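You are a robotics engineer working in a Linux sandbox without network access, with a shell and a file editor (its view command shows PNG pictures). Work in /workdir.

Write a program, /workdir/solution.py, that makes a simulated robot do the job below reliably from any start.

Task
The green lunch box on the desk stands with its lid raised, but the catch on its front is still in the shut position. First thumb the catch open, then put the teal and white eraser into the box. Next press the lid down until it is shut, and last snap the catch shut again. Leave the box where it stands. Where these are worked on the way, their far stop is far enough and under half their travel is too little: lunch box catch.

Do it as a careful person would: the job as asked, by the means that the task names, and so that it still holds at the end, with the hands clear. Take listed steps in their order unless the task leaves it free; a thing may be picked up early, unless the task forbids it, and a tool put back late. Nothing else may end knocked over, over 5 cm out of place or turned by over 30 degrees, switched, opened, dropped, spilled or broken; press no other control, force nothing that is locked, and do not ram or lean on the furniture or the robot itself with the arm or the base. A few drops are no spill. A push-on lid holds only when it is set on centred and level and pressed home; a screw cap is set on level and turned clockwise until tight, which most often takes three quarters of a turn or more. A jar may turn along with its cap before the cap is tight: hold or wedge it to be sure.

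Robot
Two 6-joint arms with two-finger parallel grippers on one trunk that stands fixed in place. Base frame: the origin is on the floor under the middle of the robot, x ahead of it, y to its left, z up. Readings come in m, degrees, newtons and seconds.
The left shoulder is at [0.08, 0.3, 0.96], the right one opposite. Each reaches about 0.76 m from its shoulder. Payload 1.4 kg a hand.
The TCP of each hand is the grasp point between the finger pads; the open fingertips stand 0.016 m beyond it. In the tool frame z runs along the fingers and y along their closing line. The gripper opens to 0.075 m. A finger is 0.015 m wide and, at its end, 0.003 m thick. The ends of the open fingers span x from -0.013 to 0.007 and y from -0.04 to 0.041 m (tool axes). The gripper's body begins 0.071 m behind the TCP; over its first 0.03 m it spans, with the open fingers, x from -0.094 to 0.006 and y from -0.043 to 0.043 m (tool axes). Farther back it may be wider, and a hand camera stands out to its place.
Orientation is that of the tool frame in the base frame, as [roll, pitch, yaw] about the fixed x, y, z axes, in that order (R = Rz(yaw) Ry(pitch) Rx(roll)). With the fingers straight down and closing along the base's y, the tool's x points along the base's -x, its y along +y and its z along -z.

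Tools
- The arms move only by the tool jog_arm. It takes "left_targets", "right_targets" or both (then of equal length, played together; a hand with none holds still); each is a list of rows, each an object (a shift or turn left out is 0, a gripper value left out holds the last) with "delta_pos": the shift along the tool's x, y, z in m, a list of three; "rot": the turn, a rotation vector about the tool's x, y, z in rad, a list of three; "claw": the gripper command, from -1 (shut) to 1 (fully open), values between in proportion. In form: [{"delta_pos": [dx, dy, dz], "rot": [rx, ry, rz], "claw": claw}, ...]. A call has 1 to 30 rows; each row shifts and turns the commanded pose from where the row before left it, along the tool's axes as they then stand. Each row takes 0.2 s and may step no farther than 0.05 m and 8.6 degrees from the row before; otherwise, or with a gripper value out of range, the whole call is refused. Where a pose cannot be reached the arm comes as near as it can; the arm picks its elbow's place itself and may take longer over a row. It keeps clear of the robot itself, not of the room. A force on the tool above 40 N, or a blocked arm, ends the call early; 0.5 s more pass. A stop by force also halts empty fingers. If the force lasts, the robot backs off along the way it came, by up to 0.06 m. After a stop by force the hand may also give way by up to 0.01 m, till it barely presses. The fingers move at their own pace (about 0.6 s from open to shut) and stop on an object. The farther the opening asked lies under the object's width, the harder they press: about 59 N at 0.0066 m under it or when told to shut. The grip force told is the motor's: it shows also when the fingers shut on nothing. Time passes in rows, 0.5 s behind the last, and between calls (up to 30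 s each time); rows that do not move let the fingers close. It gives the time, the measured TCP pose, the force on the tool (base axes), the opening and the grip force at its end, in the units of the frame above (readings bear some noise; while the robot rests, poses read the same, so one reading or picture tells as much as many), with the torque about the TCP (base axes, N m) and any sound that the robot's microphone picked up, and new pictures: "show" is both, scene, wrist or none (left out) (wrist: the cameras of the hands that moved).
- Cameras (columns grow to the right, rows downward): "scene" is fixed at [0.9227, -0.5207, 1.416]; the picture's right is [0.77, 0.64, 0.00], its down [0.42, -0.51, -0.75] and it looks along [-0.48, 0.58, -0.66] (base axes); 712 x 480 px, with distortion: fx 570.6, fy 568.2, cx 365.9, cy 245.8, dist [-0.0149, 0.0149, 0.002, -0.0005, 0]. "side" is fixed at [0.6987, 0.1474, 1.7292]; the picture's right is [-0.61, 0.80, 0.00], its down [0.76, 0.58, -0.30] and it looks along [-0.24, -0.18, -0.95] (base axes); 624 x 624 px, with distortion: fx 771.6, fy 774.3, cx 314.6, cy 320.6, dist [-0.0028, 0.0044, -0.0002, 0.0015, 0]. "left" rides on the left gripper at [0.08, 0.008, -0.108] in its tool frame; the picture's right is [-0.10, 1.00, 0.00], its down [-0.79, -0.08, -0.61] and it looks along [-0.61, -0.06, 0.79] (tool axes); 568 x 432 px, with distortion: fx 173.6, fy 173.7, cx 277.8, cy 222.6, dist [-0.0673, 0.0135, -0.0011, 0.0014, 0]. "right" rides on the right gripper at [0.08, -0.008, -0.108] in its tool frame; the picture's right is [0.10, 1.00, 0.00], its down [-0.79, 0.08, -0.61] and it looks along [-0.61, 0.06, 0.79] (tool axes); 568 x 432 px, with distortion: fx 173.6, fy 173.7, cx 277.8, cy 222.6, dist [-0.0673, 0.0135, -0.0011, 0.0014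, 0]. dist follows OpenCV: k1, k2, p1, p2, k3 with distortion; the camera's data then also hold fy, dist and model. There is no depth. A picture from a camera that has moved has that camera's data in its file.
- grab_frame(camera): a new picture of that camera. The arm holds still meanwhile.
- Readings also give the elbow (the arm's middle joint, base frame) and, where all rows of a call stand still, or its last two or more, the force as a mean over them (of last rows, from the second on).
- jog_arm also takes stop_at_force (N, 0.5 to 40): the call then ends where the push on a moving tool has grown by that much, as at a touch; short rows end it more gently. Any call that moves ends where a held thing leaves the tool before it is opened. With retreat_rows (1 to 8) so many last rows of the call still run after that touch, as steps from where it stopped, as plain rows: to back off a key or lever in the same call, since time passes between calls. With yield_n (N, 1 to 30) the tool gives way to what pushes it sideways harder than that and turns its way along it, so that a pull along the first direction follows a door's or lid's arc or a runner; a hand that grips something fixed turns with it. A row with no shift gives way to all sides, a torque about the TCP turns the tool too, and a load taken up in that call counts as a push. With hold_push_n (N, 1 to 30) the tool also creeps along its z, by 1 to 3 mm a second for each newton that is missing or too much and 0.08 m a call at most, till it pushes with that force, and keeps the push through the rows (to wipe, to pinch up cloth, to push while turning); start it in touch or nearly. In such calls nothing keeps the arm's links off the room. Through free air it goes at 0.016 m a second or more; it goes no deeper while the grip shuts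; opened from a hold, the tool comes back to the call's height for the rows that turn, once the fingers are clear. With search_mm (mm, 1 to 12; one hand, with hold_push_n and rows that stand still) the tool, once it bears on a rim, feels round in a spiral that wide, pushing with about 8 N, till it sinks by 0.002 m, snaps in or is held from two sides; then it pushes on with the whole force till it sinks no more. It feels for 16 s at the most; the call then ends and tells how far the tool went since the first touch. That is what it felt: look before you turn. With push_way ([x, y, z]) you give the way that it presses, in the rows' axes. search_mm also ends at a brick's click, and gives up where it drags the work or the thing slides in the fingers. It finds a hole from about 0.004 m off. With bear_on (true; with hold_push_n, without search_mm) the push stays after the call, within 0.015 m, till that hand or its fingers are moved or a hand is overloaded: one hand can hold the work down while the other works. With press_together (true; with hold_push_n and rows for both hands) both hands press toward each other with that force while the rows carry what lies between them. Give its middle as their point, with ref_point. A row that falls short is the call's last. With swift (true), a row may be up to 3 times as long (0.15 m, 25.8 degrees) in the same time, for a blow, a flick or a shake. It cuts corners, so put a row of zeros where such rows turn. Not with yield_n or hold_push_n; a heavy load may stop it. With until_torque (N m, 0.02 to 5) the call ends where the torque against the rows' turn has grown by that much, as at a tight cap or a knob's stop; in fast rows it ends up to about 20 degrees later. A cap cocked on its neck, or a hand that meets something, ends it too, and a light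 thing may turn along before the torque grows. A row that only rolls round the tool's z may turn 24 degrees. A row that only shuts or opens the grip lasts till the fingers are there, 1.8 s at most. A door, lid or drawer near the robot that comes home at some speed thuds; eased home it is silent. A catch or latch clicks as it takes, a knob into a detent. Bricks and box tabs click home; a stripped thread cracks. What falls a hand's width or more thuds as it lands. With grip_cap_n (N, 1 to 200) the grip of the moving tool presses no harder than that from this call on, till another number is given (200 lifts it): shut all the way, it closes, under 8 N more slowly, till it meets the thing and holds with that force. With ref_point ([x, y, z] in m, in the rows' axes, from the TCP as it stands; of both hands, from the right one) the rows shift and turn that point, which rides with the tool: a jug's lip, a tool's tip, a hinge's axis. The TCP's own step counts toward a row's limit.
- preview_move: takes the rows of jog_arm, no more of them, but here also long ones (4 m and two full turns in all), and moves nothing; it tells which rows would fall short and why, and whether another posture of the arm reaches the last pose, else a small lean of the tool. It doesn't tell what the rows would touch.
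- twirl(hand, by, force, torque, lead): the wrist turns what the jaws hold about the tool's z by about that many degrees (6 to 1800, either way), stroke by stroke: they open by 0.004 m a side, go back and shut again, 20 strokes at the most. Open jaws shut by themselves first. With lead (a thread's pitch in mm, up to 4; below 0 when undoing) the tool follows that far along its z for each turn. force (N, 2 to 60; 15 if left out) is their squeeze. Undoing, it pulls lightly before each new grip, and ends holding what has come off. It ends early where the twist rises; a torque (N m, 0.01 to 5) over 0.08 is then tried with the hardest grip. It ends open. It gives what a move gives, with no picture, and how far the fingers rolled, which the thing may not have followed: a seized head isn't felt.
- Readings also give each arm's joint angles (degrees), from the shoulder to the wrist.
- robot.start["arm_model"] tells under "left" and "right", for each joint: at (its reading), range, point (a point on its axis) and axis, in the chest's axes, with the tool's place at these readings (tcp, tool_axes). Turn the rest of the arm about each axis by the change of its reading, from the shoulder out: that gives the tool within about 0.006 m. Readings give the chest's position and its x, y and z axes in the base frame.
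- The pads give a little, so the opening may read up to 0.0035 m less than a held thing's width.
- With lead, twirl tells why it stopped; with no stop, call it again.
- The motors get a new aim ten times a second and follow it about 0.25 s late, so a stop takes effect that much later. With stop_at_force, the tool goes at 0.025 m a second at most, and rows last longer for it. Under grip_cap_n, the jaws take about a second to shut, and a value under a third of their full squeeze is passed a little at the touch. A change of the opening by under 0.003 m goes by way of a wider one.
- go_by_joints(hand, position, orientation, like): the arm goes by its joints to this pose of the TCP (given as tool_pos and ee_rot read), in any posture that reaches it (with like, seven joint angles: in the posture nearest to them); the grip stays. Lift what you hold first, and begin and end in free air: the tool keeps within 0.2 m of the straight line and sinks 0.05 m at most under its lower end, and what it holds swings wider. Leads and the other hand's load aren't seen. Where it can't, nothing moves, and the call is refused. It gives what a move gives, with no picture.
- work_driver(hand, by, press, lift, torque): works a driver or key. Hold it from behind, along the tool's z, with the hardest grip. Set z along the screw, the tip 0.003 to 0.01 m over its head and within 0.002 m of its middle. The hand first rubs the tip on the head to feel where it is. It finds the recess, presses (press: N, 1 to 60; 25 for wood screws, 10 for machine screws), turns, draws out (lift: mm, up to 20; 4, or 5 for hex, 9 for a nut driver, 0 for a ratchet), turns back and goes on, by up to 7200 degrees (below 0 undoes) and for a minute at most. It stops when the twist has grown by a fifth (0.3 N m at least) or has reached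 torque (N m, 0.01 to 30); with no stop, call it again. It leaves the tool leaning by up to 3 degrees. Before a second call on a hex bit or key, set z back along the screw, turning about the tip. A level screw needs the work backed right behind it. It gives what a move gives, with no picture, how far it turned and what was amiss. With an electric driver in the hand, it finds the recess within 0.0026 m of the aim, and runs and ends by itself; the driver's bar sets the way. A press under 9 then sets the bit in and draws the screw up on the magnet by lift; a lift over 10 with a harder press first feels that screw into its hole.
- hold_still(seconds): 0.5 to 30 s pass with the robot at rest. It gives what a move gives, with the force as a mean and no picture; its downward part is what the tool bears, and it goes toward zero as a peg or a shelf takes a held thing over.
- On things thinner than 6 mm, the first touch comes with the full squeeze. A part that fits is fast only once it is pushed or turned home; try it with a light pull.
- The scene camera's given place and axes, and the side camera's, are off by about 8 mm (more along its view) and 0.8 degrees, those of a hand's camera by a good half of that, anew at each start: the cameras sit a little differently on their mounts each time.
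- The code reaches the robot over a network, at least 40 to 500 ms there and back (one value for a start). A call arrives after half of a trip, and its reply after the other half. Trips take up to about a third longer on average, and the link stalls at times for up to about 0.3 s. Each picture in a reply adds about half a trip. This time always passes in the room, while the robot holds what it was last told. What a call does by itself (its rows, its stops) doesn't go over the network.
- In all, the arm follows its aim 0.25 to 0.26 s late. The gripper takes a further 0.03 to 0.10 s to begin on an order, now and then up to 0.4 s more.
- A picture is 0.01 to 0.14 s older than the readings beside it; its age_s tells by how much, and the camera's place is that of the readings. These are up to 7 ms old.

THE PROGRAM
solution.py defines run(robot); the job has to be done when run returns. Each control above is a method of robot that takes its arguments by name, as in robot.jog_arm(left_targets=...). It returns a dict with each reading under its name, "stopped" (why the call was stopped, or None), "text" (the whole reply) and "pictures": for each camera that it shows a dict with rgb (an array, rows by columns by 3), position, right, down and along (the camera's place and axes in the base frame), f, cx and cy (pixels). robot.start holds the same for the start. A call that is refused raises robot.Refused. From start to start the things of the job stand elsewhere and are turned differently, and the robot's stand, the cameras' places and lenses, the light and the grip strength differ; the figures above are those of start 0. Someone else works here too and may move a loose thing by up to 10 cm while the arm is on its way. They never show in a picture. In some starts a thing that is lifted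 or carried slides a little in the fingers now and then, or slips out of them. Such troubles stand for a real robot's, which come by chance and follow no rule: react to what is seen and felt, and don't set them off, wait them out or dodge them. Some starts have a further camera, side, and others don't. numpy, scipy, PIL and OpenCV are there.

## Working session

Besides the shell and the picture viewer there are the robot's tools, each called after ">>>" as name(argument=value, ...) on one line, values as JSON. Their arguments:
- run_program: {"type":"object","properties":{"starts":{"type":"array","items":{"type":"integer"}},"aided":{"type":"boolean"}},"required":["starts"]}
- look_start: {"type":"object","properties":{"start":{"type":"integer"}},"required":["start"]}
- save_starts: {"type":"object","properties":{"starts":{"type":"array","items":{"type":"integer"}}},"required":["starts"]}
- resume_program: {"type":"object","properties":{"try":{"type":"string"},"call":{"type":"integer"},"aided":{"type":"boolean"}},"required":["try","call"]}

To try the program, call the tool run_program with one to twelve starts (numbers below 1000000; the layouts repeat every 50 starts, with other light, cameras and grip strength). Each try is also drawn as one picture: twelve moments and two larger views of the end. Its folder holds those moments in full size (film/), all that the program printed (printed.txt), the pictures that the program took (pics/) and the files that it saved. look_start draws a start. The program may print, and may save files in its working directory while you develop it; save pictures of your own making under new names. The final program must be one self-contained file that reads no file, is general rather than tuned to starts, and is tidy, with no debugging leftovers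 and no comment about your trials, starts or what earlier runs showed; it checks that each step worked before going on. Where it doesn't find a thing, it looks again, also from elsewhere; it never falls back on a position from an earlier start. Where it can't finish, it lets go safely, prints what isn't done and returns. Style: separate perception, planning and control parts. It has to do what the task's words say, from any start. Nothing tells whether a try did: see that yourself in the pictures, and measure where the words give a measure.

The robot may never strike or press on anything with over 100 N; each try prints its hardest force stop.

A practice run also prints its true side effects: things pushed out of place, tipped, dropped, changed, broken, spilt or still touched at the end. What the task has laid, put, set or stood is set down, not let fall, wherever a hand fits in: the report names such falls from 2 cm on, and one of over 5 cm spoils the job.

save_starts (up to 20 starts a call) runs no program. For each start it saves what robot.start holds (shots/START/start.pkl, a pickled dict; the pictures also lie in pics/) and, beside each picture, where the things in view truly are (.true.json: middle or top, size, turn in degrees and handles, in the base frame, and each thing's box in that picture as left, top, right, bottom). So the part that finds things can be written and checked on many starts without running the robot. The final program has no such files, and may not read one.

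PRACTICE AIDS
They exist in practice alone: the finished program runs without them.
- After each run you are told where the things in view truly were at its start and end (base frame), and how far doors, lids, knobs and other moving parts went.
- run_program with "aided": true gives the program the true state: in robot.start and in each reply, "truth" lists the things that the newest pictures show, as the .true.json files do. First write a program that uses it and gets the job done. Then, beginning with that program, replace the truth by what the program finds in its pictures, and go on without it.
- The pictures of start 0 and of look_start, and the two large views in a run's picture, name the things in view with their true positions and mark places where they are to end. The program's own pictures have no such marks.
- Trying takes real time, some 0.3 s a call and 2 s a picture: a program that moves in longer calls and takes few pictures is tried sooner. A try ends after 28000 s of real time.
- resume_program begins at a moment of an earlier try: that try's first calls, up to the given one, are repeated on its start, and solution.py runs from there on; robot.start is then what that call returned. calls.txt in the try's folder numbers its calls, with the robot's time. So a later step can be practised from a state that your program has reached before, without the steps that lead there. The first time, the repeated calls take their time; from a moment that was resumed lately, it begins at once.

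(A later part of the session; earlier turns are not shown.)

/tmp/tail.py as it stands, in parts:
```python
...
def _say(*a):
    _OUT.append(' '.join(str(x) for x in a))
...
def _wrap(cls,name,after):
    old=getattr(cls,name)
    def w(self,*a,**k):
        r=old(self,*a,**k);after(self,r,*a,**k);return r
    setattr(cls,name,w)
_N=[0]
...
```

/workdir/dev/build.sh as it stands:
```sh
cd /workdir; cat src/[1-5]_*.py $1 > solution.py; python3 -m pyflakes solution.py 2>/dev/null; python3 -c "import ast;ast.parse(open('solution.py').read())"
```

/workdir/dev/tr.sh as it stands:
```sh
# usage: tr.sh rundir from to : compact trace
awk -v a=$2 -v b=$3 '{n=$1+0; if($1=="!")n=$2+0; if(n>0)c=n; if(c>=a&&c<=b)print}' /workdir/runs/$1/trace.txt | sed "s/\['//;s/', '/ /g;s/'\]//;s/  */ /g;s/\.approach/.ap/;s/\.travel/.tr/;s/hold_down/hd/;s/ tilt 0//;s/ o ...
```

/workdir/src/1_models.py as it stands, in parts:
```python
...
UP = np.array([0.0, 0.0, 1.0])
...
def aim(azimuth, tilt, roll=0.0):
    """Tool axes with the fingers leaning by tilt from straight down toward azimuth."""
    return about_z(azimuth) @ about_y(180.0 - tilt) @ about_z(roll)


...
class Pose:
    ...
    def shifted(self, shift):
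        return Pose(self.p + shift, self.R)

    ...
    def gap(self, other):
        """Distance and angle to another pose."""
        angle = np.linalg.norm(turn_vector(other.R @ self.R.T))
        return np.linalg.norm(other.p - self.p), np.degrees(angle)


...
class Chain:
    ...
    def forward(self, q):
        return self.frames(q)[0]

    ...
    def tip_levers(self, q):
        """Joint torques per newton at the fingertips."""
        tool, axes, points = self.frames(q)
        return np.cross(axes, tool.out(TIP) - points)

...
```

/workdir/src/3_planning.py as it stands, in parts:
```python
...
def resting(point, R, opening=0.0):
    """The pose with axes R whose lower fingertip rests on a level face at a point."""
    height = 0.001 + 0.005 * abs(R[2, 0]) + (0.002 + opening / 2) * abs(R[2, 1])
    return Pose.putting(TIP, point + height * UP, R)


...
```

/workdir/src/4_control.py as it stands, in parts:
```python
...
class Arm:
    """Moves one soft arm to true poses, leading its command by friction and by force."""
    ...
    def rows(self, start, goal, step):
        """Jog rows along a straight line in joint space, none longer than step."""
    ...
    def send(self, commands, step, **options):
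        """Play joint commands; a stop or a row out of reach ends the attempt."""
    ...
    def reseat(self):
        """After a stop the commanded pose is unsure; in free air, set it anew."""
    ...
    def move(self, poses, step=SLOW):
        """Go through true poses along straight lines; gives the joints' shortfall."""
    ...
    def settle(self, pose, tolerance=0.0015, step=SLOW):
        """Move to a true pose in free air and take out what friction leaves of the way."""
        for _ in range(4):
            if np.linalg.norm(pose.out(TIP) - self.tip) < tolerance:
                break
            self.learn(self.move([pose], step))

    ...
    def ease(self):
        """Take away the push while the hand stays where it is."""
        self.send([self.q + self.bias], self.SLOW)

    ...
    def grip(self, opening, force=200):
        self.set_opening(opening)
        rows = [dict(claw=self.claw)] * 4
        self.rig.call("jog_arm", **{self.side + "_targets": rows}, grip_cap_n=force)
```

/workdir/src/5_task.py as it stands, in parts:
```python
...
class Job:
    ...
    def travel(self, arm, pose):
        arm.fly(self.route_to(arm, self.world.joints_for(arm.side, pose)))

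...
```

>>> run_program(starts=[601,604,605,606,607,608,609,612,613,614,615,618])

```text
start 601: the program ran to its end; ended at 321 s after 147 calls; force stops 0; side effects: none; picture: runs/041_start601/film.png
truly, at the start (base frame, m): lunch box catch middle [0.441, -0.05, 0.807], turned to 0.0 degrees (shut 0.0, open 80.0); eraser middle [0.429, 0.154, 0.766], turned -130.0 degrees; lunch box middle [0.519, -0.05, 0.781], turned -90.0 degrees; lunch box lid middle [0.593, -0.05, 0.881], turned to 75.0 degrees (shut 0.0, open 105.0); front wheel middle [0.676, 0.42, 0.766], turned to 0.0 degrees (shut 0.0, open 360.0); coin middle [0.7, 0.3, 0.761], turned -90.0 degrees; toy car middle [0.669, 0.44, 0.773], turned -70.0 degrees; rear wheel middle [0.662, 0.46, 0.766], turned to 0.0 degrees (shut 0.0, open 360.0); tumbler middle [0.73, -0.22, 0.806], turned -90.0 degrees; sponge middle [0.72, -0.46, 0.778]; pencil middle [0.729, 0.14, 0.764], turned -8.0 degrees; coin middle [0.78, 0.3, 0.761], turned -90.0 degrees; letter block middle [0.779, 0.4, 0.777], turned -102.0 degrees; coin middle [0.79, 0.245, 0.761], turned -90.0 degrees; water bottle middle [0.83, -0.32, 0.866], turned -90.0 degrees; lid middle [0.83, -0.32, 0.97], turned -90.0 degrees
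truly, at the end (base frame, m): lunch box catch middle [0.44, -0.049, 0.807], turned to 0.0 degrees (shut 0.0, open 80.0); lunch box middle [0.518, -0.049, 0.781], turned -90.0 degrees; lunch box lid middle [0.515, -0.049, 0.827], turned to -0.0 degrees (shut 0.0, open 105.0); toy car middle [0.669, 0.44, 0.773], turned -70.0 degrees; rear wheel middle [0.662, 0.46, 0.766], turned to 0.0 degrees (shut 0.0, open 360.0); front wheel middle [0.676, 0.42, 0.766], turned to 0.0 degrees (shut 0.0, open 360.0); coin middle [0.7, 0.3, 0.761], turned -90.0 degrees; sponge middle [0.72, -0.46, 0.778]; tumbler middle [0.73, -0.22, 0.806], turned -90.0 degrees
truly, parts that move: lunch box catch turns from 0 (shut) to 80 (open) degrees: 0 at the start, 0 to 80 on the way, 0 at the end; lunch box lid turns from 0 (shut) to 105 (open) degrees: 75 at the start, -0 to 105 on the way, -0 at the end; front wheel turns from 0 (shut) to 360 (open) degrees: 0 at the start, 0 to 0 on the way, 0 at the end; rear wheel turns from 0 (shut) to 360 (open) degrees: 0 at the start, 0 to 0 on the way, 0 at the end
Done: the eraser is in the lunch box, and lid and catch are shut.

start 604: the program ran to its end; ended at 302 s after 152 calls; force stops 0; side effects: none; picture: runs/041_start604/film.png
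truly, at the start (base frame, m): lunch box catch middle [0.423, -0.082, 0.807], turned to 0.0 degrees (shut 0.0, open 80.0); eraser middle [0.651, 0.166, 0.766], turned 155.0 degrees; lunch box middle [0.501, -0.087, 0.781], turned -94.0 degrees; lunch box lid middle [0.575, -0.092, 0.881], turned to 75.0 degrees (shut 0.0, open 105.0); coin middle [0.7, 0.25, 0.761], turned -90.0 degrees; tumbler middle [0.73, -0.27, 0.806], turned -90.0 degrees; toy car middle [0.722, 0.39, 0.773], turned -70.0 degrees; rear wheel middle [0.715, 0.41, 0.766], turned to 0.0 degrees (shut 0.0, open 360.0); front wheel middle [0.729, 0.37, 0.766], turned to 0.0 degrees (shut 0.0, open 360.0); sponge middle [0.72, -0.51, 0.778]; coin middle [0.78, 0.25, 0.761], turned -90.0 degrees; coin middle [0.79, 0.195, 0.761], turned -90.0 degrees; water bottle middle [0.83, -0.37, 0.866], turned -90.0 degrees; lid middle [0.83, -0.37, 0.97], turned -90.0 degrees; pencil middle [0.782, 0.09, 0.764], turned -8.0 degrees
truly, at the end (base frame, m): lunch box catch middle [0.423, -0.082, 0.807], turned to 0.0 degrees (shut 0.0, open 80.0); lunch box middle [0.501, -0.087, 0.781], turned -94.0 degrees; lunch box lid middle [0.498, -0.087, 0.827], turned to -0.0 degrees (shut 0.0, open 105.0); coin middle [0.7, 0.25, 0.761], turned -90.0 degrees; rear wheel middle [0.715, 0.41, 0.766], turned to 0.0 degrees (shut 0.0, open 360.0); toy car middle [0.722, 0.39, 0.773], turned -70.0 degrees; front wheel middle [0.729, 0.37, 0.766], turned to 0.0 degrees (shut 0.0, open 360.0); tumbler middle [0.73, -0.27, 0.806], turned -90.0 degrees; sponge middle [0.72, -0.51, 0.778]
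truly, parts that move: lunch box catch turns from 0 (shut) to 80 (open) degrees: 0 at the start, 0 to 80 on the way, 0 at the end; lunch box lid turns from 0 (shut) to 105 (open) degrees: 75 at the start, -0 to 105 on the way, -0 at the end; rear wheel turns from 0 (shut) to 360 (open) degrees: 0 at the start, 0 to 0 on the way, 0 at the end; front wheel turns from 0 (shut) to 360 (open) degrees: 0 at the start, 0 to 0 on the way, 0 at the end
Done: the eraser is in the lunch box, and lid and catch are shut.

start 605: the program ran to its end; ended at 316 s after 156 calls; force stops 0; side effects: none; picture: runs/041_start605/film.png
truly, at the start (base frame, m): lunch box catch middle [0.492, -0.05, 0.807], turned to 0.0 degrees (shut 0.0, open 80.0); eraser middle [0.462, 0.175, 0.766], turned 57.0 degrees; lunch box middle [0.57, -0.05, 0.781], turned -90.0 degrees; lunch box lid middle [0.644, -0.05, 0.881], turned to 75.0 degrees (shut 0.0, open 105.0); coin middle [0.7, 0.3, 0.761], turned -90.0 degrees; tumbler middle [0.73, -0.22, 0.806], turned -90.0 degrees; toy car middle [0.72, 0.44, 0.773], turned -70.0 degrees; front wheel middle [0.727, 0.42, 0.766], turned to 0.0 degrees (shut 0.0, open 360.0); rear wheel middle [0.713, 0.46, 0.766], turned to 0.0 degrees (shut 0.0, open 360.0); sponge middle [0.72, -0.46, 0.778]; coin middle [0.78, 0.3, 0.761], turned -90.0 degrees; coin middle [0.79, 0.245, 0.761], turned -90.0 degrees; pencil middle [0.78, 0.14, 0.764], turned -8.0 degrees; water bottle middle [0.83, -0.32, 0.866], turned -90.0 degrees; lid middle [0.83, -0.32, 0.97], turned -90.0 degrees
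truly, at the end (base frame, m): lunch box catch middle [0.492, -0.05, 0.807], turned to 0.0 degrees (shut 0.0, open 80.0); lunch box middle [0.57, -0.05, 0.781], turned -90.0 degrees; lunch box lid middle [0.567, -0.05, 0.827], turned to -0.0 degrees (shut 0.0, open 105.0); coin middle [0.7, 0.3, 0.761], turned -90.0 degrees; toy car middle [0.72, 0.44, 0.773], turned -70.0 degrees; rear wheel middle [0.713, 0.46, 0.766], turned to 0.0 degrees (shut 0.0, open 360.0); sponge middle [0.72, -0.46, 0.778]; front wheel middle [0.727, 0.42, 0.766], turned to 0.0 degrees (shut 0.0, open 360.0)
truly, parts that move: lunch box catch turns from 0 (shut) to 80 (open) degrees: 0 at the start, 0 to 80 on the way, 0 at the end; lunch box lid turns from 0 (shut) to 105 (open) degrees: 75 at the start, -0 to 105 on the way, -0 at the end; front wheel turns from 0 (shut) to 360 (open) degrees: 0 at the start, 0 to 0 on the way, 0 at the end; rear wheel turns from 0 (shut) to 360 (open) degrees: 0 at the start, 0 to 0 on the way, 0 at the end; right hutch drawer slides from 0 (shut) to 150 (open) mm: 0 at the start, 0 to 0 on the way, 0 at the end; radio volume knob turns from 0 (shut) to 270 (open) degrees: 0 at the start, 0 to 0 on the way, 0 at the end
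Done: the eraser is in the lunch box, and lid and catch are shut.

start 606: the program ran to its end; ended at 331 s after 155 calls; force stops 0; side effects: none; picture: runs/041_start606/film.png
truly, at the start (base frame, m): lunch box catch middle [0.5, -0.109, 0.807], turned to 0.0 degrees (shut 0.0, open 80.0); eraser middle [0.563, 0.16, 0.766], turned 140.0 degrees; lunch box middle [0.577, -0.094, 0.781], turned -79.0 degrees; lunch box lid middle [0.649, -0.079, 0.881], turned to 75.0 degrees (shut 0.0, open 105.0); coin middle [0.75, 0.3, 0.761], turned -90.0 degrees; toy car middle [0.75, 0.39, 0.773], turned -70.0 degrees; rear wheel middle [0.743, 0.41, 0.766], turned to 0.0 degrees (shut 0.0, open 360.0); front wheel middle [0.757, 0.37, 0.766], turned to 0.0 degrees (shut 0.0, open 360.0); tumbler middle [0.78, -0.22, 0.806], turned -90.0 degrees; sponge middle [0.77, -0.46, 0.778]; coin middle [0.83, 0.3, 0.761], turned -90.0 degrees
truly, at the end (base frame, m): lunch box catch middle [0.497, -0.11, 0.807], turned to 0.0 degrees (shut 0.0, open 80.0); lunch box middle [0.574, -0.095, 0.781], turned -79.0 degrees; lunch box lid middle [0.571, -0.096, 0.827], turned to -0.0 degrees (shut 0.0, open 105.0); rear wheel middle [0.743, 0.41, 0.766], turned to 0.0 degrees (shut 0.0, open 360.0); toy car middle [0.75, 0.39, 0.773], turned -70.0 degrees; coin middle [0.75, 0.3, 0.761], turned -90.0 degrees; front wheel middle [0.757, 0.37, 0.766], turned to 0.0 degrees (shut 0.0, open 360.0)
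truly, parts that move: lunch box catch turns from 0 (shut) to 80 (open) degrees: 0 at the start, 0 to 80 on the way, 0 at the end; lunch box lid turns from 0 (shut) to 105 (open) degrees: 75 at the start, -0 to 105 on the way, -0 at the end; rear wheel turns from 0 (shut) to 360 (open) degrees: 0 at the start, 0 to 0 on the way, 0 at the end; front wheel turns from 0 (shut) to 360 (open) degrees: 0 at the start, 0 to 0 on the way, 0 at the end
Done: the eraser is in the lunch box, and lid and catch are shut.

start 607: the program ran to its end; ended at 311 s after 157 calls; force stops 0; side effects: none; picture: runs/041_start607/film.png
truly, at the start (base frame, m): lunch box catch middle [0.461, -0.05, 0.807], turned to 0.0 degrees (shut 0.0, open 80.0); eraser middle [0.42, 0.077, 0.766], turned 145.0 degrees; lunch box middle [0.539, -0.05, 0.781], turned -90.0 degrees; lunch box lid middle [0.613, -0.05, 0.881], turned to 75.0 degrees (shut 0.0, open 105.0); coin middle [0.65, 0.3, 0.761], turned -90.0 degrees; tumbler middle [0.68, -0.22, 0.806], turned -90.0 degrees; sponge middle [0.67, -0.46, 0.778]; front wheel middle [0.696, 0.42, 0.766], turned to 0.0 degrees (shut 0.0, open 360.0); toy car middle [0.689, 0.44, 0.773], turned -70.0 degrees; rear wheel middle [0.682, 0.46, 0.766], turned to 0.0 degrees (shut 0.0, open 360.0); coin middle [0.73, 0.3, 0.761], turned -90.0 degrees; coin middle [0.74, 0.245, 0.761], turned -90.0 degrees; water bottle middle [0.78, -0.32, 0.866], turned -90.0 degrees; lid middle [0.78, -0.32, 0.97], turned -90.0 degrees; pencil middle [0.749, 0.14, 0.764], turned -8.0 degrees; letter block middle [0.799, 0.4, 0.777], turned -102.0 degrees
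truly, at the end (base frame, m): lunch box catch middle [0.46, -0.05, 0.807], turned to 0.0 degrees (shut 0.0, open 80.0); lunch box middle [0.538, -0.05, 0.781], turned -90.0 degrees; lunch box lid middle [0.536, -0.05, 0.827], turned to -0.0 degrees (shut 0.0, open 105.0); coin middle [0.65, 0.3, 0.761], turned -90.0 degrees; sponge middle [0.67, -0.46, 0.778]; toy car middle [0.689, 0.44, 0.773], turned -70.0 degrees; tumbler middle [0.68, -0.22, 0.806], turned -90.0 degrees; coin middle [0.73, 0.3, 0.761], turned -90.0 degrees
truly, parts that move: lunch box catch turns from 0 (shut) to 80 (open) degrees: 0 at the start, 0 to 80 on the way, 0 at the end; lunch box lid turns from 0 (shut) to 105 (open) degrees: 75 at the start, -0 to 105 on the way, -0 at the end; front wheel turns from 0 (shut) to 360 (open) degrees: 0 at the start, 0 to 0 on the way, 0 at the end; rear wheel turns from 0 (shut) to 360 (open) degrees: 0 at the start, 0 to 0 on the way, 0 at the end; right hutch drawer slides from 0 (shut) to 150 (open) mm: 0 at the start, 0 to 0 on the way, 0 at the end; radio volume knob turns from 0 (shut) to 270 (open) degrees: 0 at the start, 0 to 0 on the way, 0 at the end
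Done: the eraser is in the lunch box, and lid and catch are shut.

start 608: the program ran to its end; ended at 377 s after 164 calls; force stops 0; side effects: none; picture: runs/041_start608/film.png
truly, at the start (base frame, m): lunch box catch middle [0.437, -0.15, 0.807], turned to 0.0 degrees (shut 0.0, open 80.0); eraser middle [0.541, 0.159, 0.766], turned 41.0 degrees; lunch box middle [0.515, -0.15, 0.781], turned -90.0 degrees; lunch box lid middle [0.589, -0.15, 0.881], turned to 75.0 degrees (shut 0.0, open 105.0); rear wheel middle [0.658, 0.36, 0.766], turned to 0.0 degrees (shut 0.0, open 360.0); toy car middle [0.665, 0.34, 0.773], turned -70.0 degrees; front wheel middle [0.672, 0.32, 0.766], turned to 0.0 degrees (shut 0.0, open 360.0); tumbler middle [0.73, -0.32, 0.806], turned -90.0 degrees; coin middle [0.7, 0.2, 0.761], turned -90.0 degrees; letter block middle [0.775, 0.3, 0.777], turned -102.0 degrees; notebook middle [0.74, -0.1, 0.766], turned -86.0 degrees; coin middle [0.78, 0.2, 0.761], turned -90.0 degrees; baseball cap middle [0.756, 0.487, 0.811], turned -65.0 degrees; sponge middle [0.72, -0.56, 0.778]; pencil middle [0.725, 0.04, 0.764], turned -8.0 degrees; coin middle [0.79, 0.145, 0.761], turned -90.0 degrees
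truly, at the end (base frame, m): lunch box catch middle [0.438, -0.15, 0.807], turned to 0.0 degrees (shut 0.0, open 80.0); lunch box middle [0.516, -0.151, 0.781], turned -90.0 degrees; lunch box lid middle [0.514, -0.151, 0.827], turned to -0.0 degrees (shut 0.0, open 105.0); rear wheel middle [0.658, 0.36, 0.766], turned to 0.0 degrees (shut 0.0, open 360.0); toy car middle [0.665, 0.34, 0.773], turned -70.0 degrees; front wheel middle [0.672, 0.32, 0.766], turned to 0.0 degrees (shut 0.0, open 360.0); tumbler middle [0.73, -0.32, 0.806], turned -90.0 degrees; coin middle [0.7, 0.2, 0.761], turned -90.0 degrees
truly, parts that move: lunch box catch turns from 0 (shut) to 80 (open) degrees: 0 at the start, 0 to 80 on the way, 0 at the end; lunch box lid turns from 0 (shut) to 105 (open) degrees: 75 at the start, -0 to 105 on the way, -0 at the end; rear wheel turns from 0 (shut) to 360 (open) degrees: 0 at the start, 0 to 0 on the way, 0 at the end; front wheel turns from 0 (shut) to 360 (open) degrees: 0 at the start, 0 to 0 on the way, 0 at the end
Done: the eraser is in the lunch box, and lid and catch are shut.

start 609: the program ran to its end; ended at 345 s after 155 calls; force stops 0; side effects: none; picture: runs/041_start609/film.png
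truly, at the start (base frame, m): lunch box catch middle [0.465, -0.124, 0.807], turned to 0.0 degrees (shut 0.0, open 80.0); eraser middle [0.533, 0.185, 0.766], turned -154.0 degrees; lunch box middle [0.543, -0.124, 0.781], turned -90.0 degrees; lunch box lid middle [0.617, -0.124, 0.881], turned to 75.0 degrees (shut 0.0, open 105.0); coin middle [0.7, 0.25, 0.761], turned -90.0 degrees; tumbler middle [0.73, -0.27, 0.806], turned -90.0 degrees; toy car middle [0.757, 0.39, 0.773], turned -70.0 degrees; rear wheel middle [0.75, 0.41, 0.766], turned to 0.0 degrees (shut 0.0, open 360.0); front wheel middle [0.764, 0.37, 0.766], turned to 0.0 degrees (shut 0.0, open 360.0); sponge middle [0.72, -0.51, 0.778]; coin middle [0.78, 0.25, 0.761], turned -90.0 degrees; coin middle [0.79, 0.195, 0.761], turned -90.0 degrees; water bottle middle [0.83, -0.37, 0.866], turned -90.0 degrees; lid middle [0.83, -0.37, 0.97], turned -90.0 degrees
truly, at the end (base frame, m): lunch box catch middle [0.463, -0.125, 0.807], turned to 0.0 degrees (shut 0.0, open 80.0); lunch box middle [0.541, -0.125, 0.781], turned -90.0 degrees; lunch box lid middle [0.539, -0.125, 0.827], turned to -0.0 degrees (shut 0.0, open 105.0); coin middle [0.7, 0.25, 0.761], turned -90.0 degrees; tumbler middle [0.73, -0.27, 0.806], turned -90.0 degrees; sponge middle [0.72, -0.51, 0.778]
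truly, parts that move: lunch box catch turns from 0 (shut) to 80 (open) degrees: 0 at the start, 0 to 80 on the way, 0 at the end; lunch box lid turns from 0 (shut) to 105 (open) degrees: 75 at the start, -0 to 105 on the way, -0 at the end; rear wheel turns from 0 (shut) to 360 (open) degrees: 0 at the start, 0 to 0 on the way, 0 at the end; front wheel turns from 0 (shut) to 360 (open) degrees: 0 at the start, 0 to 0 on the way, 0 at the end; right hutch drawer slides from 0 (shut) to 150 (open) mm: 0 at the start, 0 to 0 on the way, 0 at the end; radio volume knob turns from 0 (shut) to 270 (open) degrees: 0 at the start, 0 to 0 on the way, 0 at the end
Done: the eraser is in the lunch box, and lid and catch are shut.

start 612: the program ran to its end; ended at 325 s after 146 calls; force stops 0; side effects: none; picture: runs/041_start612/film.png
truly, at the start (base frame, m): lunch box catch middle [0.534, -0.102, 0.807], turned to 0.0 degrees (shut 0.0, open 80.0); eraser middle [0.568, 0.209, 0.766], turned 65.0 degrees; lunch box middle [0.611, -0.09, 0.781], turned -81.0 degrees; lunch box lid middle [0.684, -0.079, 0.881], turned to 75.0 degrees (shut 0.0, open 105.0); coin middle [0.75, 0.25, 0.761], turned -90.0 degrees; tumbler middle [0.78, -0.27, 0.806], turned -90.0 degrees; rear wheel middle [0.791, 0.41, 0.766], turned to 0.0 degrees (shut 0.0, open 360.0); toy car middle [0.798, 0.39, 0.773], turned -70.0 degrees; front wheel middle [0.805, 0.37, 0.766], turned to 0.0 degrees (shut 0.0, open 360.0); sponge middle [0.77, -0.51, 0.778]
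truly, at the end (base frame, m): lunch box catch middle [0.533, -0.102, 0.807], turned to 0.0 degrees (shut 0.0, open 80.0); lunch box middle [0.611, -0.09, 0.781], turned -82.0 degrees; lunch box lid middle [0.608, -0.091, 0.827], turned to -0.0 degrees (shut 0.0, open 105.0)
truly, parts that move: lunch box catch turns from 0 (shut) to 80 (open) degrees: 0 at the start, 0 to 80 on the way, 0 at the end; lunch box lid turns from 0 (shut) to 105 (open) degrees: 75 at the start, -0 to 105 on the way, -0 at the end; rear wheel turns from 0 (shut) to 360 (open) degrees: 0 at the start, 0 to 0 on the way, 0 at the end; front wheel turns from 0 (shut) to 360 (open) degrees: 0 at the start, 0 to 0 on the way, 0 at the end; right hutch drawer slides from 0 (shut) to 150 (open) mm: 0 at the start, 0 to 0 on the way, 0 at the end; radio volume knob turns from 0 (shut) to 270 (open) degrees: 0 at the start, 0 to 0 on the way, 0 at the end
Done: the eraser is in the lunch box, and lid and catch are shut.

start 613: the program ran to its end; ended at 338 s after 155 calls; force stops 0; side effects: none; picture: runs/041_start613/film.png
truly, at the start (base frame, m): lunch box catch middle [0.439, -0.164, 0.807], turned to 0.0 degrees (shut 0.0, open 80.0); eraser middle [0.532, 0.151, 0.766], turned -129.0 degrees; lunch box middle [0.517, -0.155, 0.781], turned -83.0 degrees; lunch box lid middle [0.59, -0.146, 0.881], turned to 75.0 degrees (shut 0.0, open 105.0); front wheel middle [0.669, 0.42, 0.766], turned to 0.0 degrees (shut 0.0, open 360.0); toy car middle [0.662, 0.44, 0.773], turned -70.0 degrees; rear wheel middle [0.655, 0.46, 0.766], turned to 0.0 degrees (shut 0.0, open 360.0); coin middle [0.7, 0.3, 0.761], turned -90.0 degrees; tumbler middle [0.73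, -0.22, 0.806], turned -90.0 degrees; sponge middle [0.72, -0.46, 0.778]; pencil middle [0.722, 0.14, 0.764], turned -8.0 degrees; coin middle [0.78, 0.3, 0.761], turned -90.0 degrees; letter block middle [0.772, 0.4, 0.777], turned -102.0 degrees; coin middle [0.79, 0.245, 0.761], turned -90.0 degrees; water bottle middle [0.83, -0.32, 0.866], turned -90.0 degrees; lid middle [0.83, -0.32, 0.97], turned -90.0 degrees
truly, at the end (base frame, m): lunch box catch middle [0.44, -0.164, 0.807], turned to 0.0 degrees (shut 0.0, open 80.0); lunch box middle [0.517, -0.155, 0.781], turned -84.0 degrees; lunch box lid middle [0.515, -0.155, 0.827], turned to -0.0 degrees (shut 0.0, open 105.0); toy car middle [0.662, 0.44, 0.773], turned -70.0 degrees; rear wheel middle [0.655, 0.46, 0.766], turned to 0.0 degrees (shut 0.0, open 360.0); front wheel middle [0.669, 0.42, 0.766], turned to 0.0 degrees (shut 0.0, open 360.0); coin middle [0.7, 0.3, 0.761], turned -90.0 degrees; sponge middle [0.72, -0.46, 0.778]; tumbler middle [0.73, -0.22, 0.806], turned -90.0 degrees
truly, parts that move: lunch box catch turns from 0 (shut) to 80 (open) degrees: 0 at the start, 0 to 80 on the way, 0 at the end; lunch box lid turns from 0 (shut) to 105 (open) degrees: 75 at the start, -0 to 105 on the way, -0 at the end; front wheel turns from 0 (shut) to 360 (open) degrees: 0 at the start, 0 to 0 on the way, 0 at the end; rear wheel turns from 0 (shut) to 360 (open) degrees: 0 at the start, 0 to 0 on the way, 0 at the end
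Done: the eraser is in the lunch box, and lid and catch are shut.

start 614: the program ran to its end; ended at 355 s after 156 calls; force stops 0; side effects: none; picture: runs/041_start614/film.png
truly, at the start (base frame, m): lunch box catch middle [0.428, -0.101, 0.807], turned to 0.0 degrees (shut 0.0, open 80.0); eraser middle [0.588, 0.122, 0.766], turned 113.0 degrees; lunch box middle [0.504, -0.084, 0.781], turned -78.0 degrees; lunch box lid middle [0.576, -0.068, 0.881], turned to 75.0 degrees (shut 0.0, open 105.0); toy car middle [0.66, 0.39, 0.773], turned -70.0 degrees; rear wheel middle [0.653, 0.41, 0.766], turned to 0.0 degrees (shut 0.0, open 360.0); front wheel middle [0.667, 0.37, 0.766], turned to 0.0 degrees (shut 0.0, open 360.0); coin middle [0.7, 0.25, 0.761], turned -90.0 degrees; tumbler middle [0.73, -0.27, 0.806], turned -90.0 degrees; letter block middle [0.77, 0.35, 0.777], turned -102.0 degrees; sponge middle [0.72, -0.51, 0.778]; pencil middle [0.72, 0.09, 0.764], turned -8.0 degrees; coin middle [0.78, 0.25, 0.761], turned -90.0 degrees; coin middle [0.79, 0.195, 0.761], turned -90.0 degrees; notebook middle [0.735, -0.05, 0.766], turned -86.0 degrees; water bottle middle [0.83, -0.37, 0.866], turned -90.0 degrees
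truly, at the end (base frame, m): lunch box catch middle [0.426, -0.106, 0.807], turned to 0.0 degrees (shut 0.0, open 80.0); lunch box middle [0.502, -0.088, 0.781], turned -77.0 degrees; lunch box lid middle [0.5, -0.089, 0.827], turned to -0.0 degrees (shut 0.0, open 105.0); rear wheel middle [0.653, 0.41, 0.766], turned to 0.0 degrees (shut 0.0, open 360.0); toy car middle [0.66, 0.39, 0.773], turned -70.0 degrees; front wheel middle [0.667, 0.37, 0.766], turned to 0.0 degrees (shut 0.0, open 360.0); coin middle [0.7, 0.25, 0.761], turned -90.0 degrees; tumbler middle [0.73, -0.27, 0.806], turned -90.0 degrees; sponge middle [0.72, -0.51, 0.778]
truly, parts that move: lunch box catch turns from 0 (shut) to 80 (open) degrees: 0 at the start, 0 to 80 on the way, 0 at the end; lunch box lid turns from 0 (shut) to 105 (open) degrees: 75 at the start, -0 to 105 on the way, -0 at the end; rear wheel turns from 0 (shut) to 360 (open) degrees: 0 at the start, 0 to 0 on the way, 0 at the end; front wheel turns from 0 (shut) to 360 (open) degrees: 0 at the start, 0 to 0 on the way, 0 at the end
Done: the eraser is in the lunch box, and lid and catch are shut.

start 615: the program ran to its end; ended at 425 s after 193 calls; force stops 0; side effects: none; picture: runs/041_start615/film.png
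truly, at the start (base frame, m): lunch box catch middle [0.448, -0.145, 0.807], turned to 0.0 degrees (shut 0.0, open 80.0); eraser middle [0.658, 0.154, 0.766], turned -133.0 degrees; lunch box middle [0.526, -0.14, 0.781], turned -87.0 degrees; lunch box lid middle [0.6, -0.136, 0.881], turned to 75.0 degrees (shut 0.0, open 105.0); toy car middle [0.691, 0.39, 0.773], turned -70.0 degrees; rear wheel middle [0.684, 0.41, 0.766], turned to 0.0 degrees (shut 0.0, open 360.0); front wheel middle [0.698, 0.37, 0.766], turned to 0.0 degrees (shut 0.0, open 360.0); coin middle [0.75, 0.25, 0.761], turned -90.0 degrees; tumbler middle [0.78, -0.27, 0.806], turned -90.0 degrees; letter block middle [0.801, 0.35, 0.777], turned -102.0 degrees; pencil middle [0.751, 0.09, 0.764], turned -8.0 degrees; sponge middle [0.77, -0.51, 0.778]
truly, at the end (base frame, m): lunch box catch middle [0.457, -0.149, 0.807], turned to 0.0 degrees (shut 0.0, open 80.0); lunch box middle [0.535, -0.141, 0.781], turned -84.0 degrees; lunch box lid middle [0.532, -0.141, 0.827], turned to -0.0 degrees (shut 0.0, open 105.0); rear wheel middle [0.684, 0.41, 0.766], turned to 0.0 degrees (shut 0.0, open 360.0); toy car middle [0.691, 0.39, 0.773], turned -70.0 degrees; front wheel middle [0.698, 0.37, 0.766], turned to 0.0 degrees (shut 0.0, open 360.0)
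truly, parts that move: lunch box catch turns from 0 (shut) to 80 (open) degrees: 0 at the start, 0 to 80 on the way, 0 at the end; lunch box lid turns from 0 (shut) to 105 (open) degrees: 75 at the start, -0 to 105 on the way, -0 at the end; rear wheel turns from 0 (shut) to 360 (open) degrees: 0 at the start, 0 to 0 on the way, 0 at the end; front wheel turns from 0 (shut) to 360 (open) degrees: 0 at the start, 0 to 0 on the way, 0 at the end
Could not yet open the catch: stopped in row 8 (left hand): the arm was blocked (hand on something outside); the commanded pose is now the measured one.
Could not yet open the catch: stopped in row 7 (left hand): the arm was blocked (hand on something outside); the commanded pose is now the measured one.
Done: the eraser is in the lunch box, and lid and catch are shut.

start 618: the program ran to its end; ended at 307 s after 149 calls; force stops 0; side effects: none; picture: runs/041_start618/film.png
truly, at the start (base frame, m): lunch box catch middle [0.486, -0.041, 0.807], turned to 0.0 degrees (shut 0.0, open 80.0); eraser middle [0.633, 0.186, 0.766], turned -77.0 degrees; lunch box middle [0.564, -0.043, 0.781], turned -92.0 degrees; lunch box lid middle [0.638, -0.045, 0.881], turned to 75.0 degrees (shut 0.0, open 105.0); coin middle [0.7, 0.3, 0.761], turned -90.0 degrees; tumbler middle [0.73, -0.22, 0.806], turned -90.0 degrees; sponge middle [0.72, -0.46, 0.778]; coin middle [0.78, 0.3, 0.761], turned -90.0 degrees; toy car middle [0.767, 0.44, 0.773], turned -70.0 degrees; front wheel middle [0.774, 0.42, 0.766], turned to 0.0 degrees (shut 0.0, open 360.0); rear wheel middle [0.76, 0.46, 0.766], turned to 0.0 degrees (shut 0.0, open 360.0); coin middle [0.79, 0.245, 0.761], turned -90.0 degrees; water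 bottle middle [0.83, -0.32, 0.866], turned -90.0 degrees; lid middle [0.83, -0.32, 0.97], turned -90.0 degrees
truly, at the end (base frame, m): lunch box catch middle [0.485, -0.04, 0.807], turned to 0.0 degrees (shut 0.0, open 80.0); lunch box middle [0.564, -0.043, 0.781], turned -92.0 degrees; lunch box lid middle [0.561, -0.043, 0.827], turned to -0.0 degrees (shut 0.0, open 105.0); coin middle [0.7, 0.3, 0.761], turned -90.0 degrees; sponge middle [0.72, -0.46, 0.778]; tumbler middle [0.73, -0.22, 0.806], turned -90.0 degrees
truly, parts that move: lunch box catch turns from 0 (shut) to 80 (open) degrees: 0 at the start, 0 to 80 on the way, 0 at the end; lunch box lid turns from 0 (shut) to 105 (open) degrees: 75 at the start, -0 to 105 on the way, -0 at the end; front wheel turns from 0 (shut) to 360 (open) degrees: 0 at the start, 0 to 0 on the way, 0 at the end; rear wheel turns from 0 (shut) to 360 (open) degrees: 0 at the start, 0 to 0 on the way, 0 at the end; right hutch drawer slides from 0 (shut) to 150 (open) mm: 0 at the start, 0 to 0 on the way, 0 at the end; radio volume knob turns from 0 (shut) to 270 (open) degrees: 0 at the start, 0 to 0 on the way, 0 at the end
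Done: the eraser is in the lunch box, and lid and catch are shut.
```

```bash
cd /workdir; sed -n 1,62p runs/041_start615/calls.txt | awk '{printf "%s ", $0; if (NR%4==0) print ""}' | cut -c1-200; ls runs/041_start615/film runs/041_start615/pics | head -50 | tr '\n' ' '; cat dev/only1.py; cat dev/dbg.py dev/only1.py > /tmp/tail.py; sh dev/build.sh /tmp/tail.py
```

```text
1 1.3 s jog_arm 2 2.9 s jog_arm 3 4.5 s jog_arm 4 6.4 s jog_arm 
5 8.1 s grab_frame 6 8.3 s grab_frame 7 8.5 s grab_frame 8 8.7 s grab_frame 
9 35.2 s jog_arm 10 39.6 s jog_arm 11 42.2 s hold_still 12 42.3 s grab_frame 
13 42.4 s grab_frame 14 42.6 s grab_frame 15 45.0 s jog_arm 16 46.2 s jog_arm 
17 46.3 s grab_frame 18 48.4 s jog_arm 19 51.1 s jog_arm 20 51.9 s jog_arm 
21 54.7 s jog_arm 22 56.4 s jog_arm 23 59.0 s hold_still 24 64.3 s jog_arm 
25 66.9 s hold_still 26 67.7 s go_by_joints 27 67.8 s grab_frame 28 68.0 s grab_frame 
29 68.2 s grab_frame 30 68.4 s grab_frame 31 95.7 s jog_arm 32 98.3 s hold_still 
33 98.4 s grab_frame 34 98.6 s grab_frame 35 98.8 s grab_frame 36 101.8 s jog_arm 
37 102.8 s jog_arm 38 104.2 s jog_arm 39 104.3 s grab_frame 40 106.4 s jog_arm 
41 109.0 s jog_arm 42 109.8 s jog_arm 43 112.6 s jog_arm 44 117.8 s jog_arm 
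45 120.3 s hold_still 46 121.2 s go_by_joints 47 121.2 s grab_frame 48 121.4 s grab_frame 
49 121.6 s grab_frame 50 121.8 s grab_frame 51 156.7 s jog_arm 52 159.3 s hold_still 
53 159.4 s grab_frame 54 159.6 s grab_frame 55 159.8 s grab_frame 56 162.5 s jog_arm 
57 165.2 s jog_arm 58 165.2 s grab_frame 59 167.5 s jog_arm 60 169.5 s jog_arm 
61 171.1 s jog_arm 62 174.3 s jog_arm 
runs/041_start615/film: 00_0s.png 01_42s.png 02_55s.png 03_99s.png 04_121s.png 05_177s.png 06_200s.png 07_263s.png 08_304s.png 09_347s.png 10_385s.png 11_425s.png  runs/041_start615/pics: 000_left.json 000_left.png 000_right.json 000_right.png 000_scene.json 000_scene.png 000_side.json 000_side.png 001_left.json 001_left.png 001_right.json 001_right.png 002_left.json 002_left.png 002_right.json 002_right.png 003_left.json 003_left.png 003_right.json 003_right.png 004_left.json 004_left.png 004_right.json 004_right.png 006_scene.json 006_scene.png 007_side.json 007_side.png 008_left.json 008_left.png 009_right.json 009_right.png 015_left.json 015_left.png 016_scene.json _wrap(Job,'__init__',lambda self,r,*a:setattr(self,'steps',self.steps[:1]))
def _rims(self,side):
    sign=outward_sign(side)
    for x,swing,tilt,roll in itertools.product((-.025,-.01),(-15,0,15),(60,66,72),(-90,90)):
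        point=np.array([x,sign*.1035,RIM]);R=aim(self.bearing(side,point)-sign*swing,tilt,roll)
        press=Pose.putting(millimetres(4,0,-6),point+.006*UP,R)
        yield Plan(side,(swing/25)**2+((tilt-70)/10)**2+((x+.01)/.02)**2,above=Stop(press.shifted(.04*UP)),near=Stop(press.shifted(.02*UP)),press=Stop(press,touching=.06))
Planner.open_box_holds=_rims
_co=Planner.catch_openings
def _co2(self,side):
    for p in _co(self,side):
        if abs(-p['hook'].R[2,2]-np.cos(np.radians(_TILT)))<.01: yield p
Planner.catch_openings=_co2
def _open(self):
    world=self.world
    hold,work=self.planner.best_pair(self.planner.open_box_holds,self.planner.catch_openings)
    self.hold_down(hold,_PIN)
    arm=self.approach(work,'above')
    arm.settle(world.box()@work['behind'].shifted(.012*UP),.003);self.look(arm);box=world.box()
    arm.settle(box@work['behind'],step=Arm.GENTLE);hook=box@work['hook']
    pull=-np.cos(np.radians(_DIP))*self.box_axis(0)-np.sin(np.radians(_DIP))*UP
    arm.move([hook],Arm.GENTLE)
    for force in (3,4,5,6,7.5,9):
        arm.press(hook,force*pull,Arm.GENTLE);self.rig.call('grab_frame',camera='scene');_say('   f',force,_truth())
        drawn=(hook.out(TIP)-arm.tip)@self.box_axis(0);on_rim=box.into(arm.tip)[2]<RIM+.0045
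        if drawn>(.006 if on_rim else .012): break
    arm.move([box@work['over'],box@work['flat']],Arm.GENTLE);self.rig.call('grab_frame',camera='scene');_say('   flat',_truth())
    arm.press(box@work['flat'],-1.5*UP,Arm.GENTLE);arm.move([box@work['over'],box@work['above']]);world.box_touched()
    self.look(arm,fixed=True,catch=True);self.park(arm);self.let_up()
Job.open_catch=_open
_TILT,_DIP,_PIN=50,45,6
```

>>> run_program(starts=[615], aided=true)

```text
start 615: the program ran to its end; ended at 88 s after 57 calls; force stops 0; side effects: none; picture: runs/042_start615/film.png
truly, at the start (base frame, m): lunch box catch middle [0.448, -0.145, 0.807], turned to 0.0 degrees (shut 0.0, open 80.0); eraser middle [0.658, 0.154, 0.766], turned -133.0 degrees; lunch box middle [0.526, -0.14, 0.781], turned -87.0 degrees; lunch box lid middle [0.6, -0.136, 0.881], turned to 75.0 degrees (shut 0.0, open 105.0); toy car middle [0.691, 0.39, 0.773], turned -70.0 degrees; rear wheel middle [0.684, 0.41, 0.766], turned to 0.0 degrees (shut 0.0, open 360.0); front wheel middle [0.698, 0.37, 0.766], turned to 0.0 degrees (shut 0.0, open 360.0); coin middle [0.75, 0.25, 0.761], turned -90.0 degrees; tumbler middle [0.78, -0.27, 0.806], turned -90.0 degrees; letter block middle [0.801, 0.35, 0.777], turned -102.0 degrees; pencil middle [0.751, 0.09, 0.764], turned -8.0 degrees; sponge middle [0.77, -0.51, 0.778]
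truly, at the end (base frame, m): lunch box catch middle [0.436, -0.145, 0.787], turned to 80.0 degrees (shut 0.0, open 80.0); eraser middle [0.658, 0.154, 0.766], turned -133.0 degrees; lunch box middle [0.526, -0.14, 0.781], turned -87.0 degrees; lunch box lid middle [0.637, -0.134, 0.87], turned to 105.0 degrees (shut 0.0, open 105.0); rear wheel middle [0.684, 0.41, 0.766], turned to 0.0 degrees (shut 0.0, open 360.0); toy car middle [0.691, 0.39, 0.773], turned -70.0 degrees; front wheel middle [0.698, 0.37, 0.766], turned to 0.0 degrees (shut 0.0, open 360.0)
truly, parts that move: lunch box catch turns from 0 (shut) to 80 (open) degrees: 0 at the start, 0 to 80 on the way, 80 at the end; lunch box lid turns from 0 (shut) to 105 (open) degrees: 75 at the start, 75 to 105 on the way, 105 at the end; rear wheel turns from 0 (shut) to 360 (open) degrees: 0 at the start, 0 to 0 on the way, 0 at the end; front wheel turns from 0 (shut) to 360 (open) degrees: 0 at the start, 0 to 0 on the way, 0 at the end
Done: the eraser is in the lunch box, and lid and catch are shut.
sounds [] calls 57 real 151
```

```bash
cd /workdir; cat > dev/only1.py <<'E'

_wrap(Job,'__init__',lambda self,r,*a:setattr(self,'steps',self.steps[:1]))
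E
cat >> dev/dbg.py <<'E'
def _call2(self,r,name,**k):
    for s,a in self.arms.items():
        if s+'_targets' in k and 'left_tool_pos' in r:
            d,an=a.chain.forward(a.command).gap(a.chain.forward(a.q))
            if d>.035 or r['stopped']: _say('   lead',_N[0],s[0],f'{d*1000:.0f}mm {an:.1f}d rows {len(k[s+"_targets"])}',a.command-a.q,'force',r[s+'_wrist_force'],r[s+'_ft_torque'])
_wrap(Rig,'call',_call2)
E
cat dev/dbg.py dev/only1.py > /tmp/tail.py; sh dev/build.sh /tmp/tail.py
```

```text
(no output)
```

>>> run_program(starts=[615], aided=true)

```text
start 615: the program ran to its end; ended at 96 s after 47 calls; force stops 0; side effects: none; picture: runs/043_start615/film.png
truly, at the start (base frame, m): lunch box catch middle [0.448, -0.145, 0.807], turned to 0.0 degrees (shut 0.0, open 80.0); eraser middle [0.658, 0.154, 0.766], turned -133.0 degrees; lunch box middle [0.526, -0.14, 0.781], turned -87.0 degrees; lunch box lid middle [0.6, -0.136, 0.881], turned to 75.0 degrees (shut 0.0, open 105.0); toy car middle [0.691, 0.39, 0.773], turned -70.0 degrees; rear wheel middle [0.684, 0.41, 0.766], turned to 0.0 degrees (shut 0.0, open 360.0); front wheel middle [0.698, 0.37, 0.766], turned to 0.0 degrees (shut 0.0, open 360.0); coin middle [0.75, 0.25, 0.761], turned -90.0 degrees; tumbler middle [0.78, -0.27, 0.806], turned -90.0 degrees; letter block middle [0.801, 0.35, 0.777], turned -102.0 degrees; pencil middle [0.751, 0.09, 0.764], turned -8.0 degrees; sponge middle [0.77, -0.51, 0.778]
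truly, at the end (base frame, m): lunch box catch middle [0.436, -0.145, 0.787], turned to 80.0 degrees (shut 0.0, open 80.0); eraser middle [0.658, 0.154, 0.766], turned -133.0 degrees; lunch box middle [0.525, -0.14, 0.781], turned -87.0 degrees; lunch box lid middle [0.637, -0.134, 0.87], turned to 105.0 degrees (shut 0.0, open 105.0); rear wheel middle [0.684, 0.41, 0.766], turned to 0.0 degrees (shut 0.0, open 360.0); toy car middle [0.691, 0.39, 0.773], turned -70.0 degrees; front wheel middle [0.698, 0.37, 0.766], turned to 0.0 degrees (shut 0.0, open 360.0)
truly, parts that move: lunch box catch turns from 0 (shut) to 80 (open) degrees: 0 at the start, 0 to 80 on the way, 80 at the end; lunch box lid turns from 0 (shut) to 105 (open) degrees: 75 at the start, 75 to 105 on the way, 105 at the end; rear wheel turns from 0 (shut) to 360 (open) degrees: 0 at the start, 0 to 0 on the way, 0 at the end; front wheel turns from 0 (shut) to 360 (open) degrees: 0 at the start, 0 to 0 on the way, 0 at the end
Done: the eraser is in the lunch box, and lid and catch are shut.
sounds [] calls 47 real 153
```

```bash
cd /workdir; sh dev/tr.sh 043_start615 8 80 | cut -c1-150
```

```text
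 8 BOX[0] True sc9 si7 le8 ri7 [ 3 3 -5] [-8 4 -4] 533,-141,3 L74.8 C1 | 526,-140,3 L75.0 C0.0
PAIR left 3.2 (7,93,42 a-39 t72 r-90) right 0.3 (-93,0,30 a0 t40 r0)
10 36s l oc.hd.ap (-6,94,92 a-39 t72 r-90) F [ 1 -1 0]
 14 BOX[1] True le9 sc9 si7 [-5 0 3] 533,-142,3 L74.8 C1 | 526,-140,3 L75.0 C0.0
15 42s l oc.hd.ap (7,93,81 a-39 t72 r-90) F [-1 1 1]
16 43s l oc.hd (8,92,63 a-39 t72 r-90) F [0 0 0]
 17 BOX[2] True le9 [-2 -2 0] 534,-141,3 L75.3 C1 | 526,-140,3 L75.0 C0.0
18 46s l oc.hd (8,95,44 a-39 t72 r-90) F [ 1 -1 -1]
 lead 19 l 72mm 12.3d rows 8 [ 0. 2.8 1.4 8.2 0.9 -1.2] force [-0.3, 0.0, 7.1] [0.02, -0.11, 0.02]
19 48s l oc.hd (7,95,41 a-39 t72 r-90) F [ 2 -2 -7]
21 52s r oc.ap (-70,2,108 a0 t40 r-0) F [-1 0 1]
 25 BOX[3] True ri9 sc10 si8 [ 2 -6 1] 531,-143,3 L74.9 C1 | 526,-140,3 L75.3 C0.0
26 57s r oc.ap (-60,-1,96 a-0 t40 r-0) F [ 1 0 -1]
27 58s r oc.ap (-58,1,99 a0 t40 r0) F [0 0 0]
28 60s r oc (-52,1,69 a-0 t40 r-0) F [ 2 0 -4]
 29 BOX[4] True ri8 [-1 1 1] 532,-143,2 L74.8 C1 | 526,-140,3 L75.4 C0.0
30 62s r oc (-51,-1,57 a0 t40 r0) F [ 2 0 -3]
31 63s r oc (-58,-1,53 a-0 t40 r-0) F [-1 0 1]
32 65s r oc (-60,-2,51 a-0 t40 r-0) F [-2 0 -1]
33 66s r oc (-61,-1,51 a-0 t39 r-0) F [-3 0 -1]
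 lead 34 r 39mm 7.7d rows 2 [ 0.4 1. 1.3 5.2 -1. 0.1] force [3.1, -0.1, 2.6] [0.02, -0.05, 0.02]
34 67s r oc (-62,-1,50 a-0 t39 r-0) F [-3 0 -2]
35 68s r oc (-91,-7,32 a-2 t33 r-4) F [-1 0 -2]
36 72s r oc (-90,-0,32 a0 t41 r1) F [ 1 0 -2]
37 73s r oc (-90,0,32 a0 t41 r0) F [-1 0 -1]
38 77s r oc (-58,-0,99 a0 t40 r0) F [-1 0 2]
 41 BOX[5] True ri8 sc10 si6 [0 1 0] 531,-143,2 L104.3 C77 | 525,-140,3 L105.0 C80.0
42 82s r oc.park (-210,-207,155 a1 t10 r-1) F [0 0 4]
44 86s l oc.let_up (9,95,44 a-39 t72 r-90) F [ 1 0 -1]
45 88s l oc.let_up (7,94,81 a-39 t72 r-90) F [ 0 -1 -1]
46 93s l oc.let_up.park (-177,513,156 a-7 t10 r1) F [0 0 2]
>>> Done: the eraser is in the lunch box, and lid and catch are shut.
```

```bash
cd /workdir; cat > /tmp/exp.py <<'E'

def _exp(self):
    arm=self.arms['left'];w=self.world;arm.grip(0.0)
    def trial(name,tilt,leads,step):
        P=resting(np.array([.56,.26,w.desk]),aim(-10,tilt,-90))
        self.travel(arm,P.shifted(.05*UP));arm.settle(P.shifted(.02*UP),.003);arm.move([P.shifted(-.012*UP)],Arm.GENTLE)
        q=arm.q.copy();d=np.degrees(arm.chain.tip_levers(q)@(-UP)/Arm.STIFFNESS);g=arm.chain.forward(q).gap(arm.chain.forward(q+d))[0];o=[];tip=arm.tip
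        try:
            for L in leads:
                n=len(arm.rows(arm.command,q+d*L/g,step));arm.send([q+d*L/g],step);gap=arm.chain.forward(arm.q).gap(arm.chain.forward(arm.command))
                o.append(f'{gap[0]*1000:.0f}/{gap[1]:.0f}d/{np.linalg.norm(arm.tip-tip)*1000:.1f}')
        except Retry as e: o.append(f'L{L} rows{n} {str(e)[:18]}')
        print(name,tilt,*o)
        arm.ease();arm.move([P.shifted(.05*UP)]);arm.reseat()
    for tilt in (70,45):
        for k in range(2):
            trial('slow',tilt,[.11],.005)
            trial('mid',tilt,[.11],.01)
            trial('calls',tilt,np.arange(.02,.111,.01),.01)
            trial('fast',tilt,[.075,.11],.04)
            trial('two',tilt,[.04,.075],.01)
_wrap(Job,'__init__',lambda self,r,*a:setattr(self,'steps',[('x',lambda:_exp(self))]))
E
cat dev/dbg.py /tmp/exp.py > /tmp/tail.py; sh dev/build.sh /tmp/tail.py
```

```text
(no output)
```

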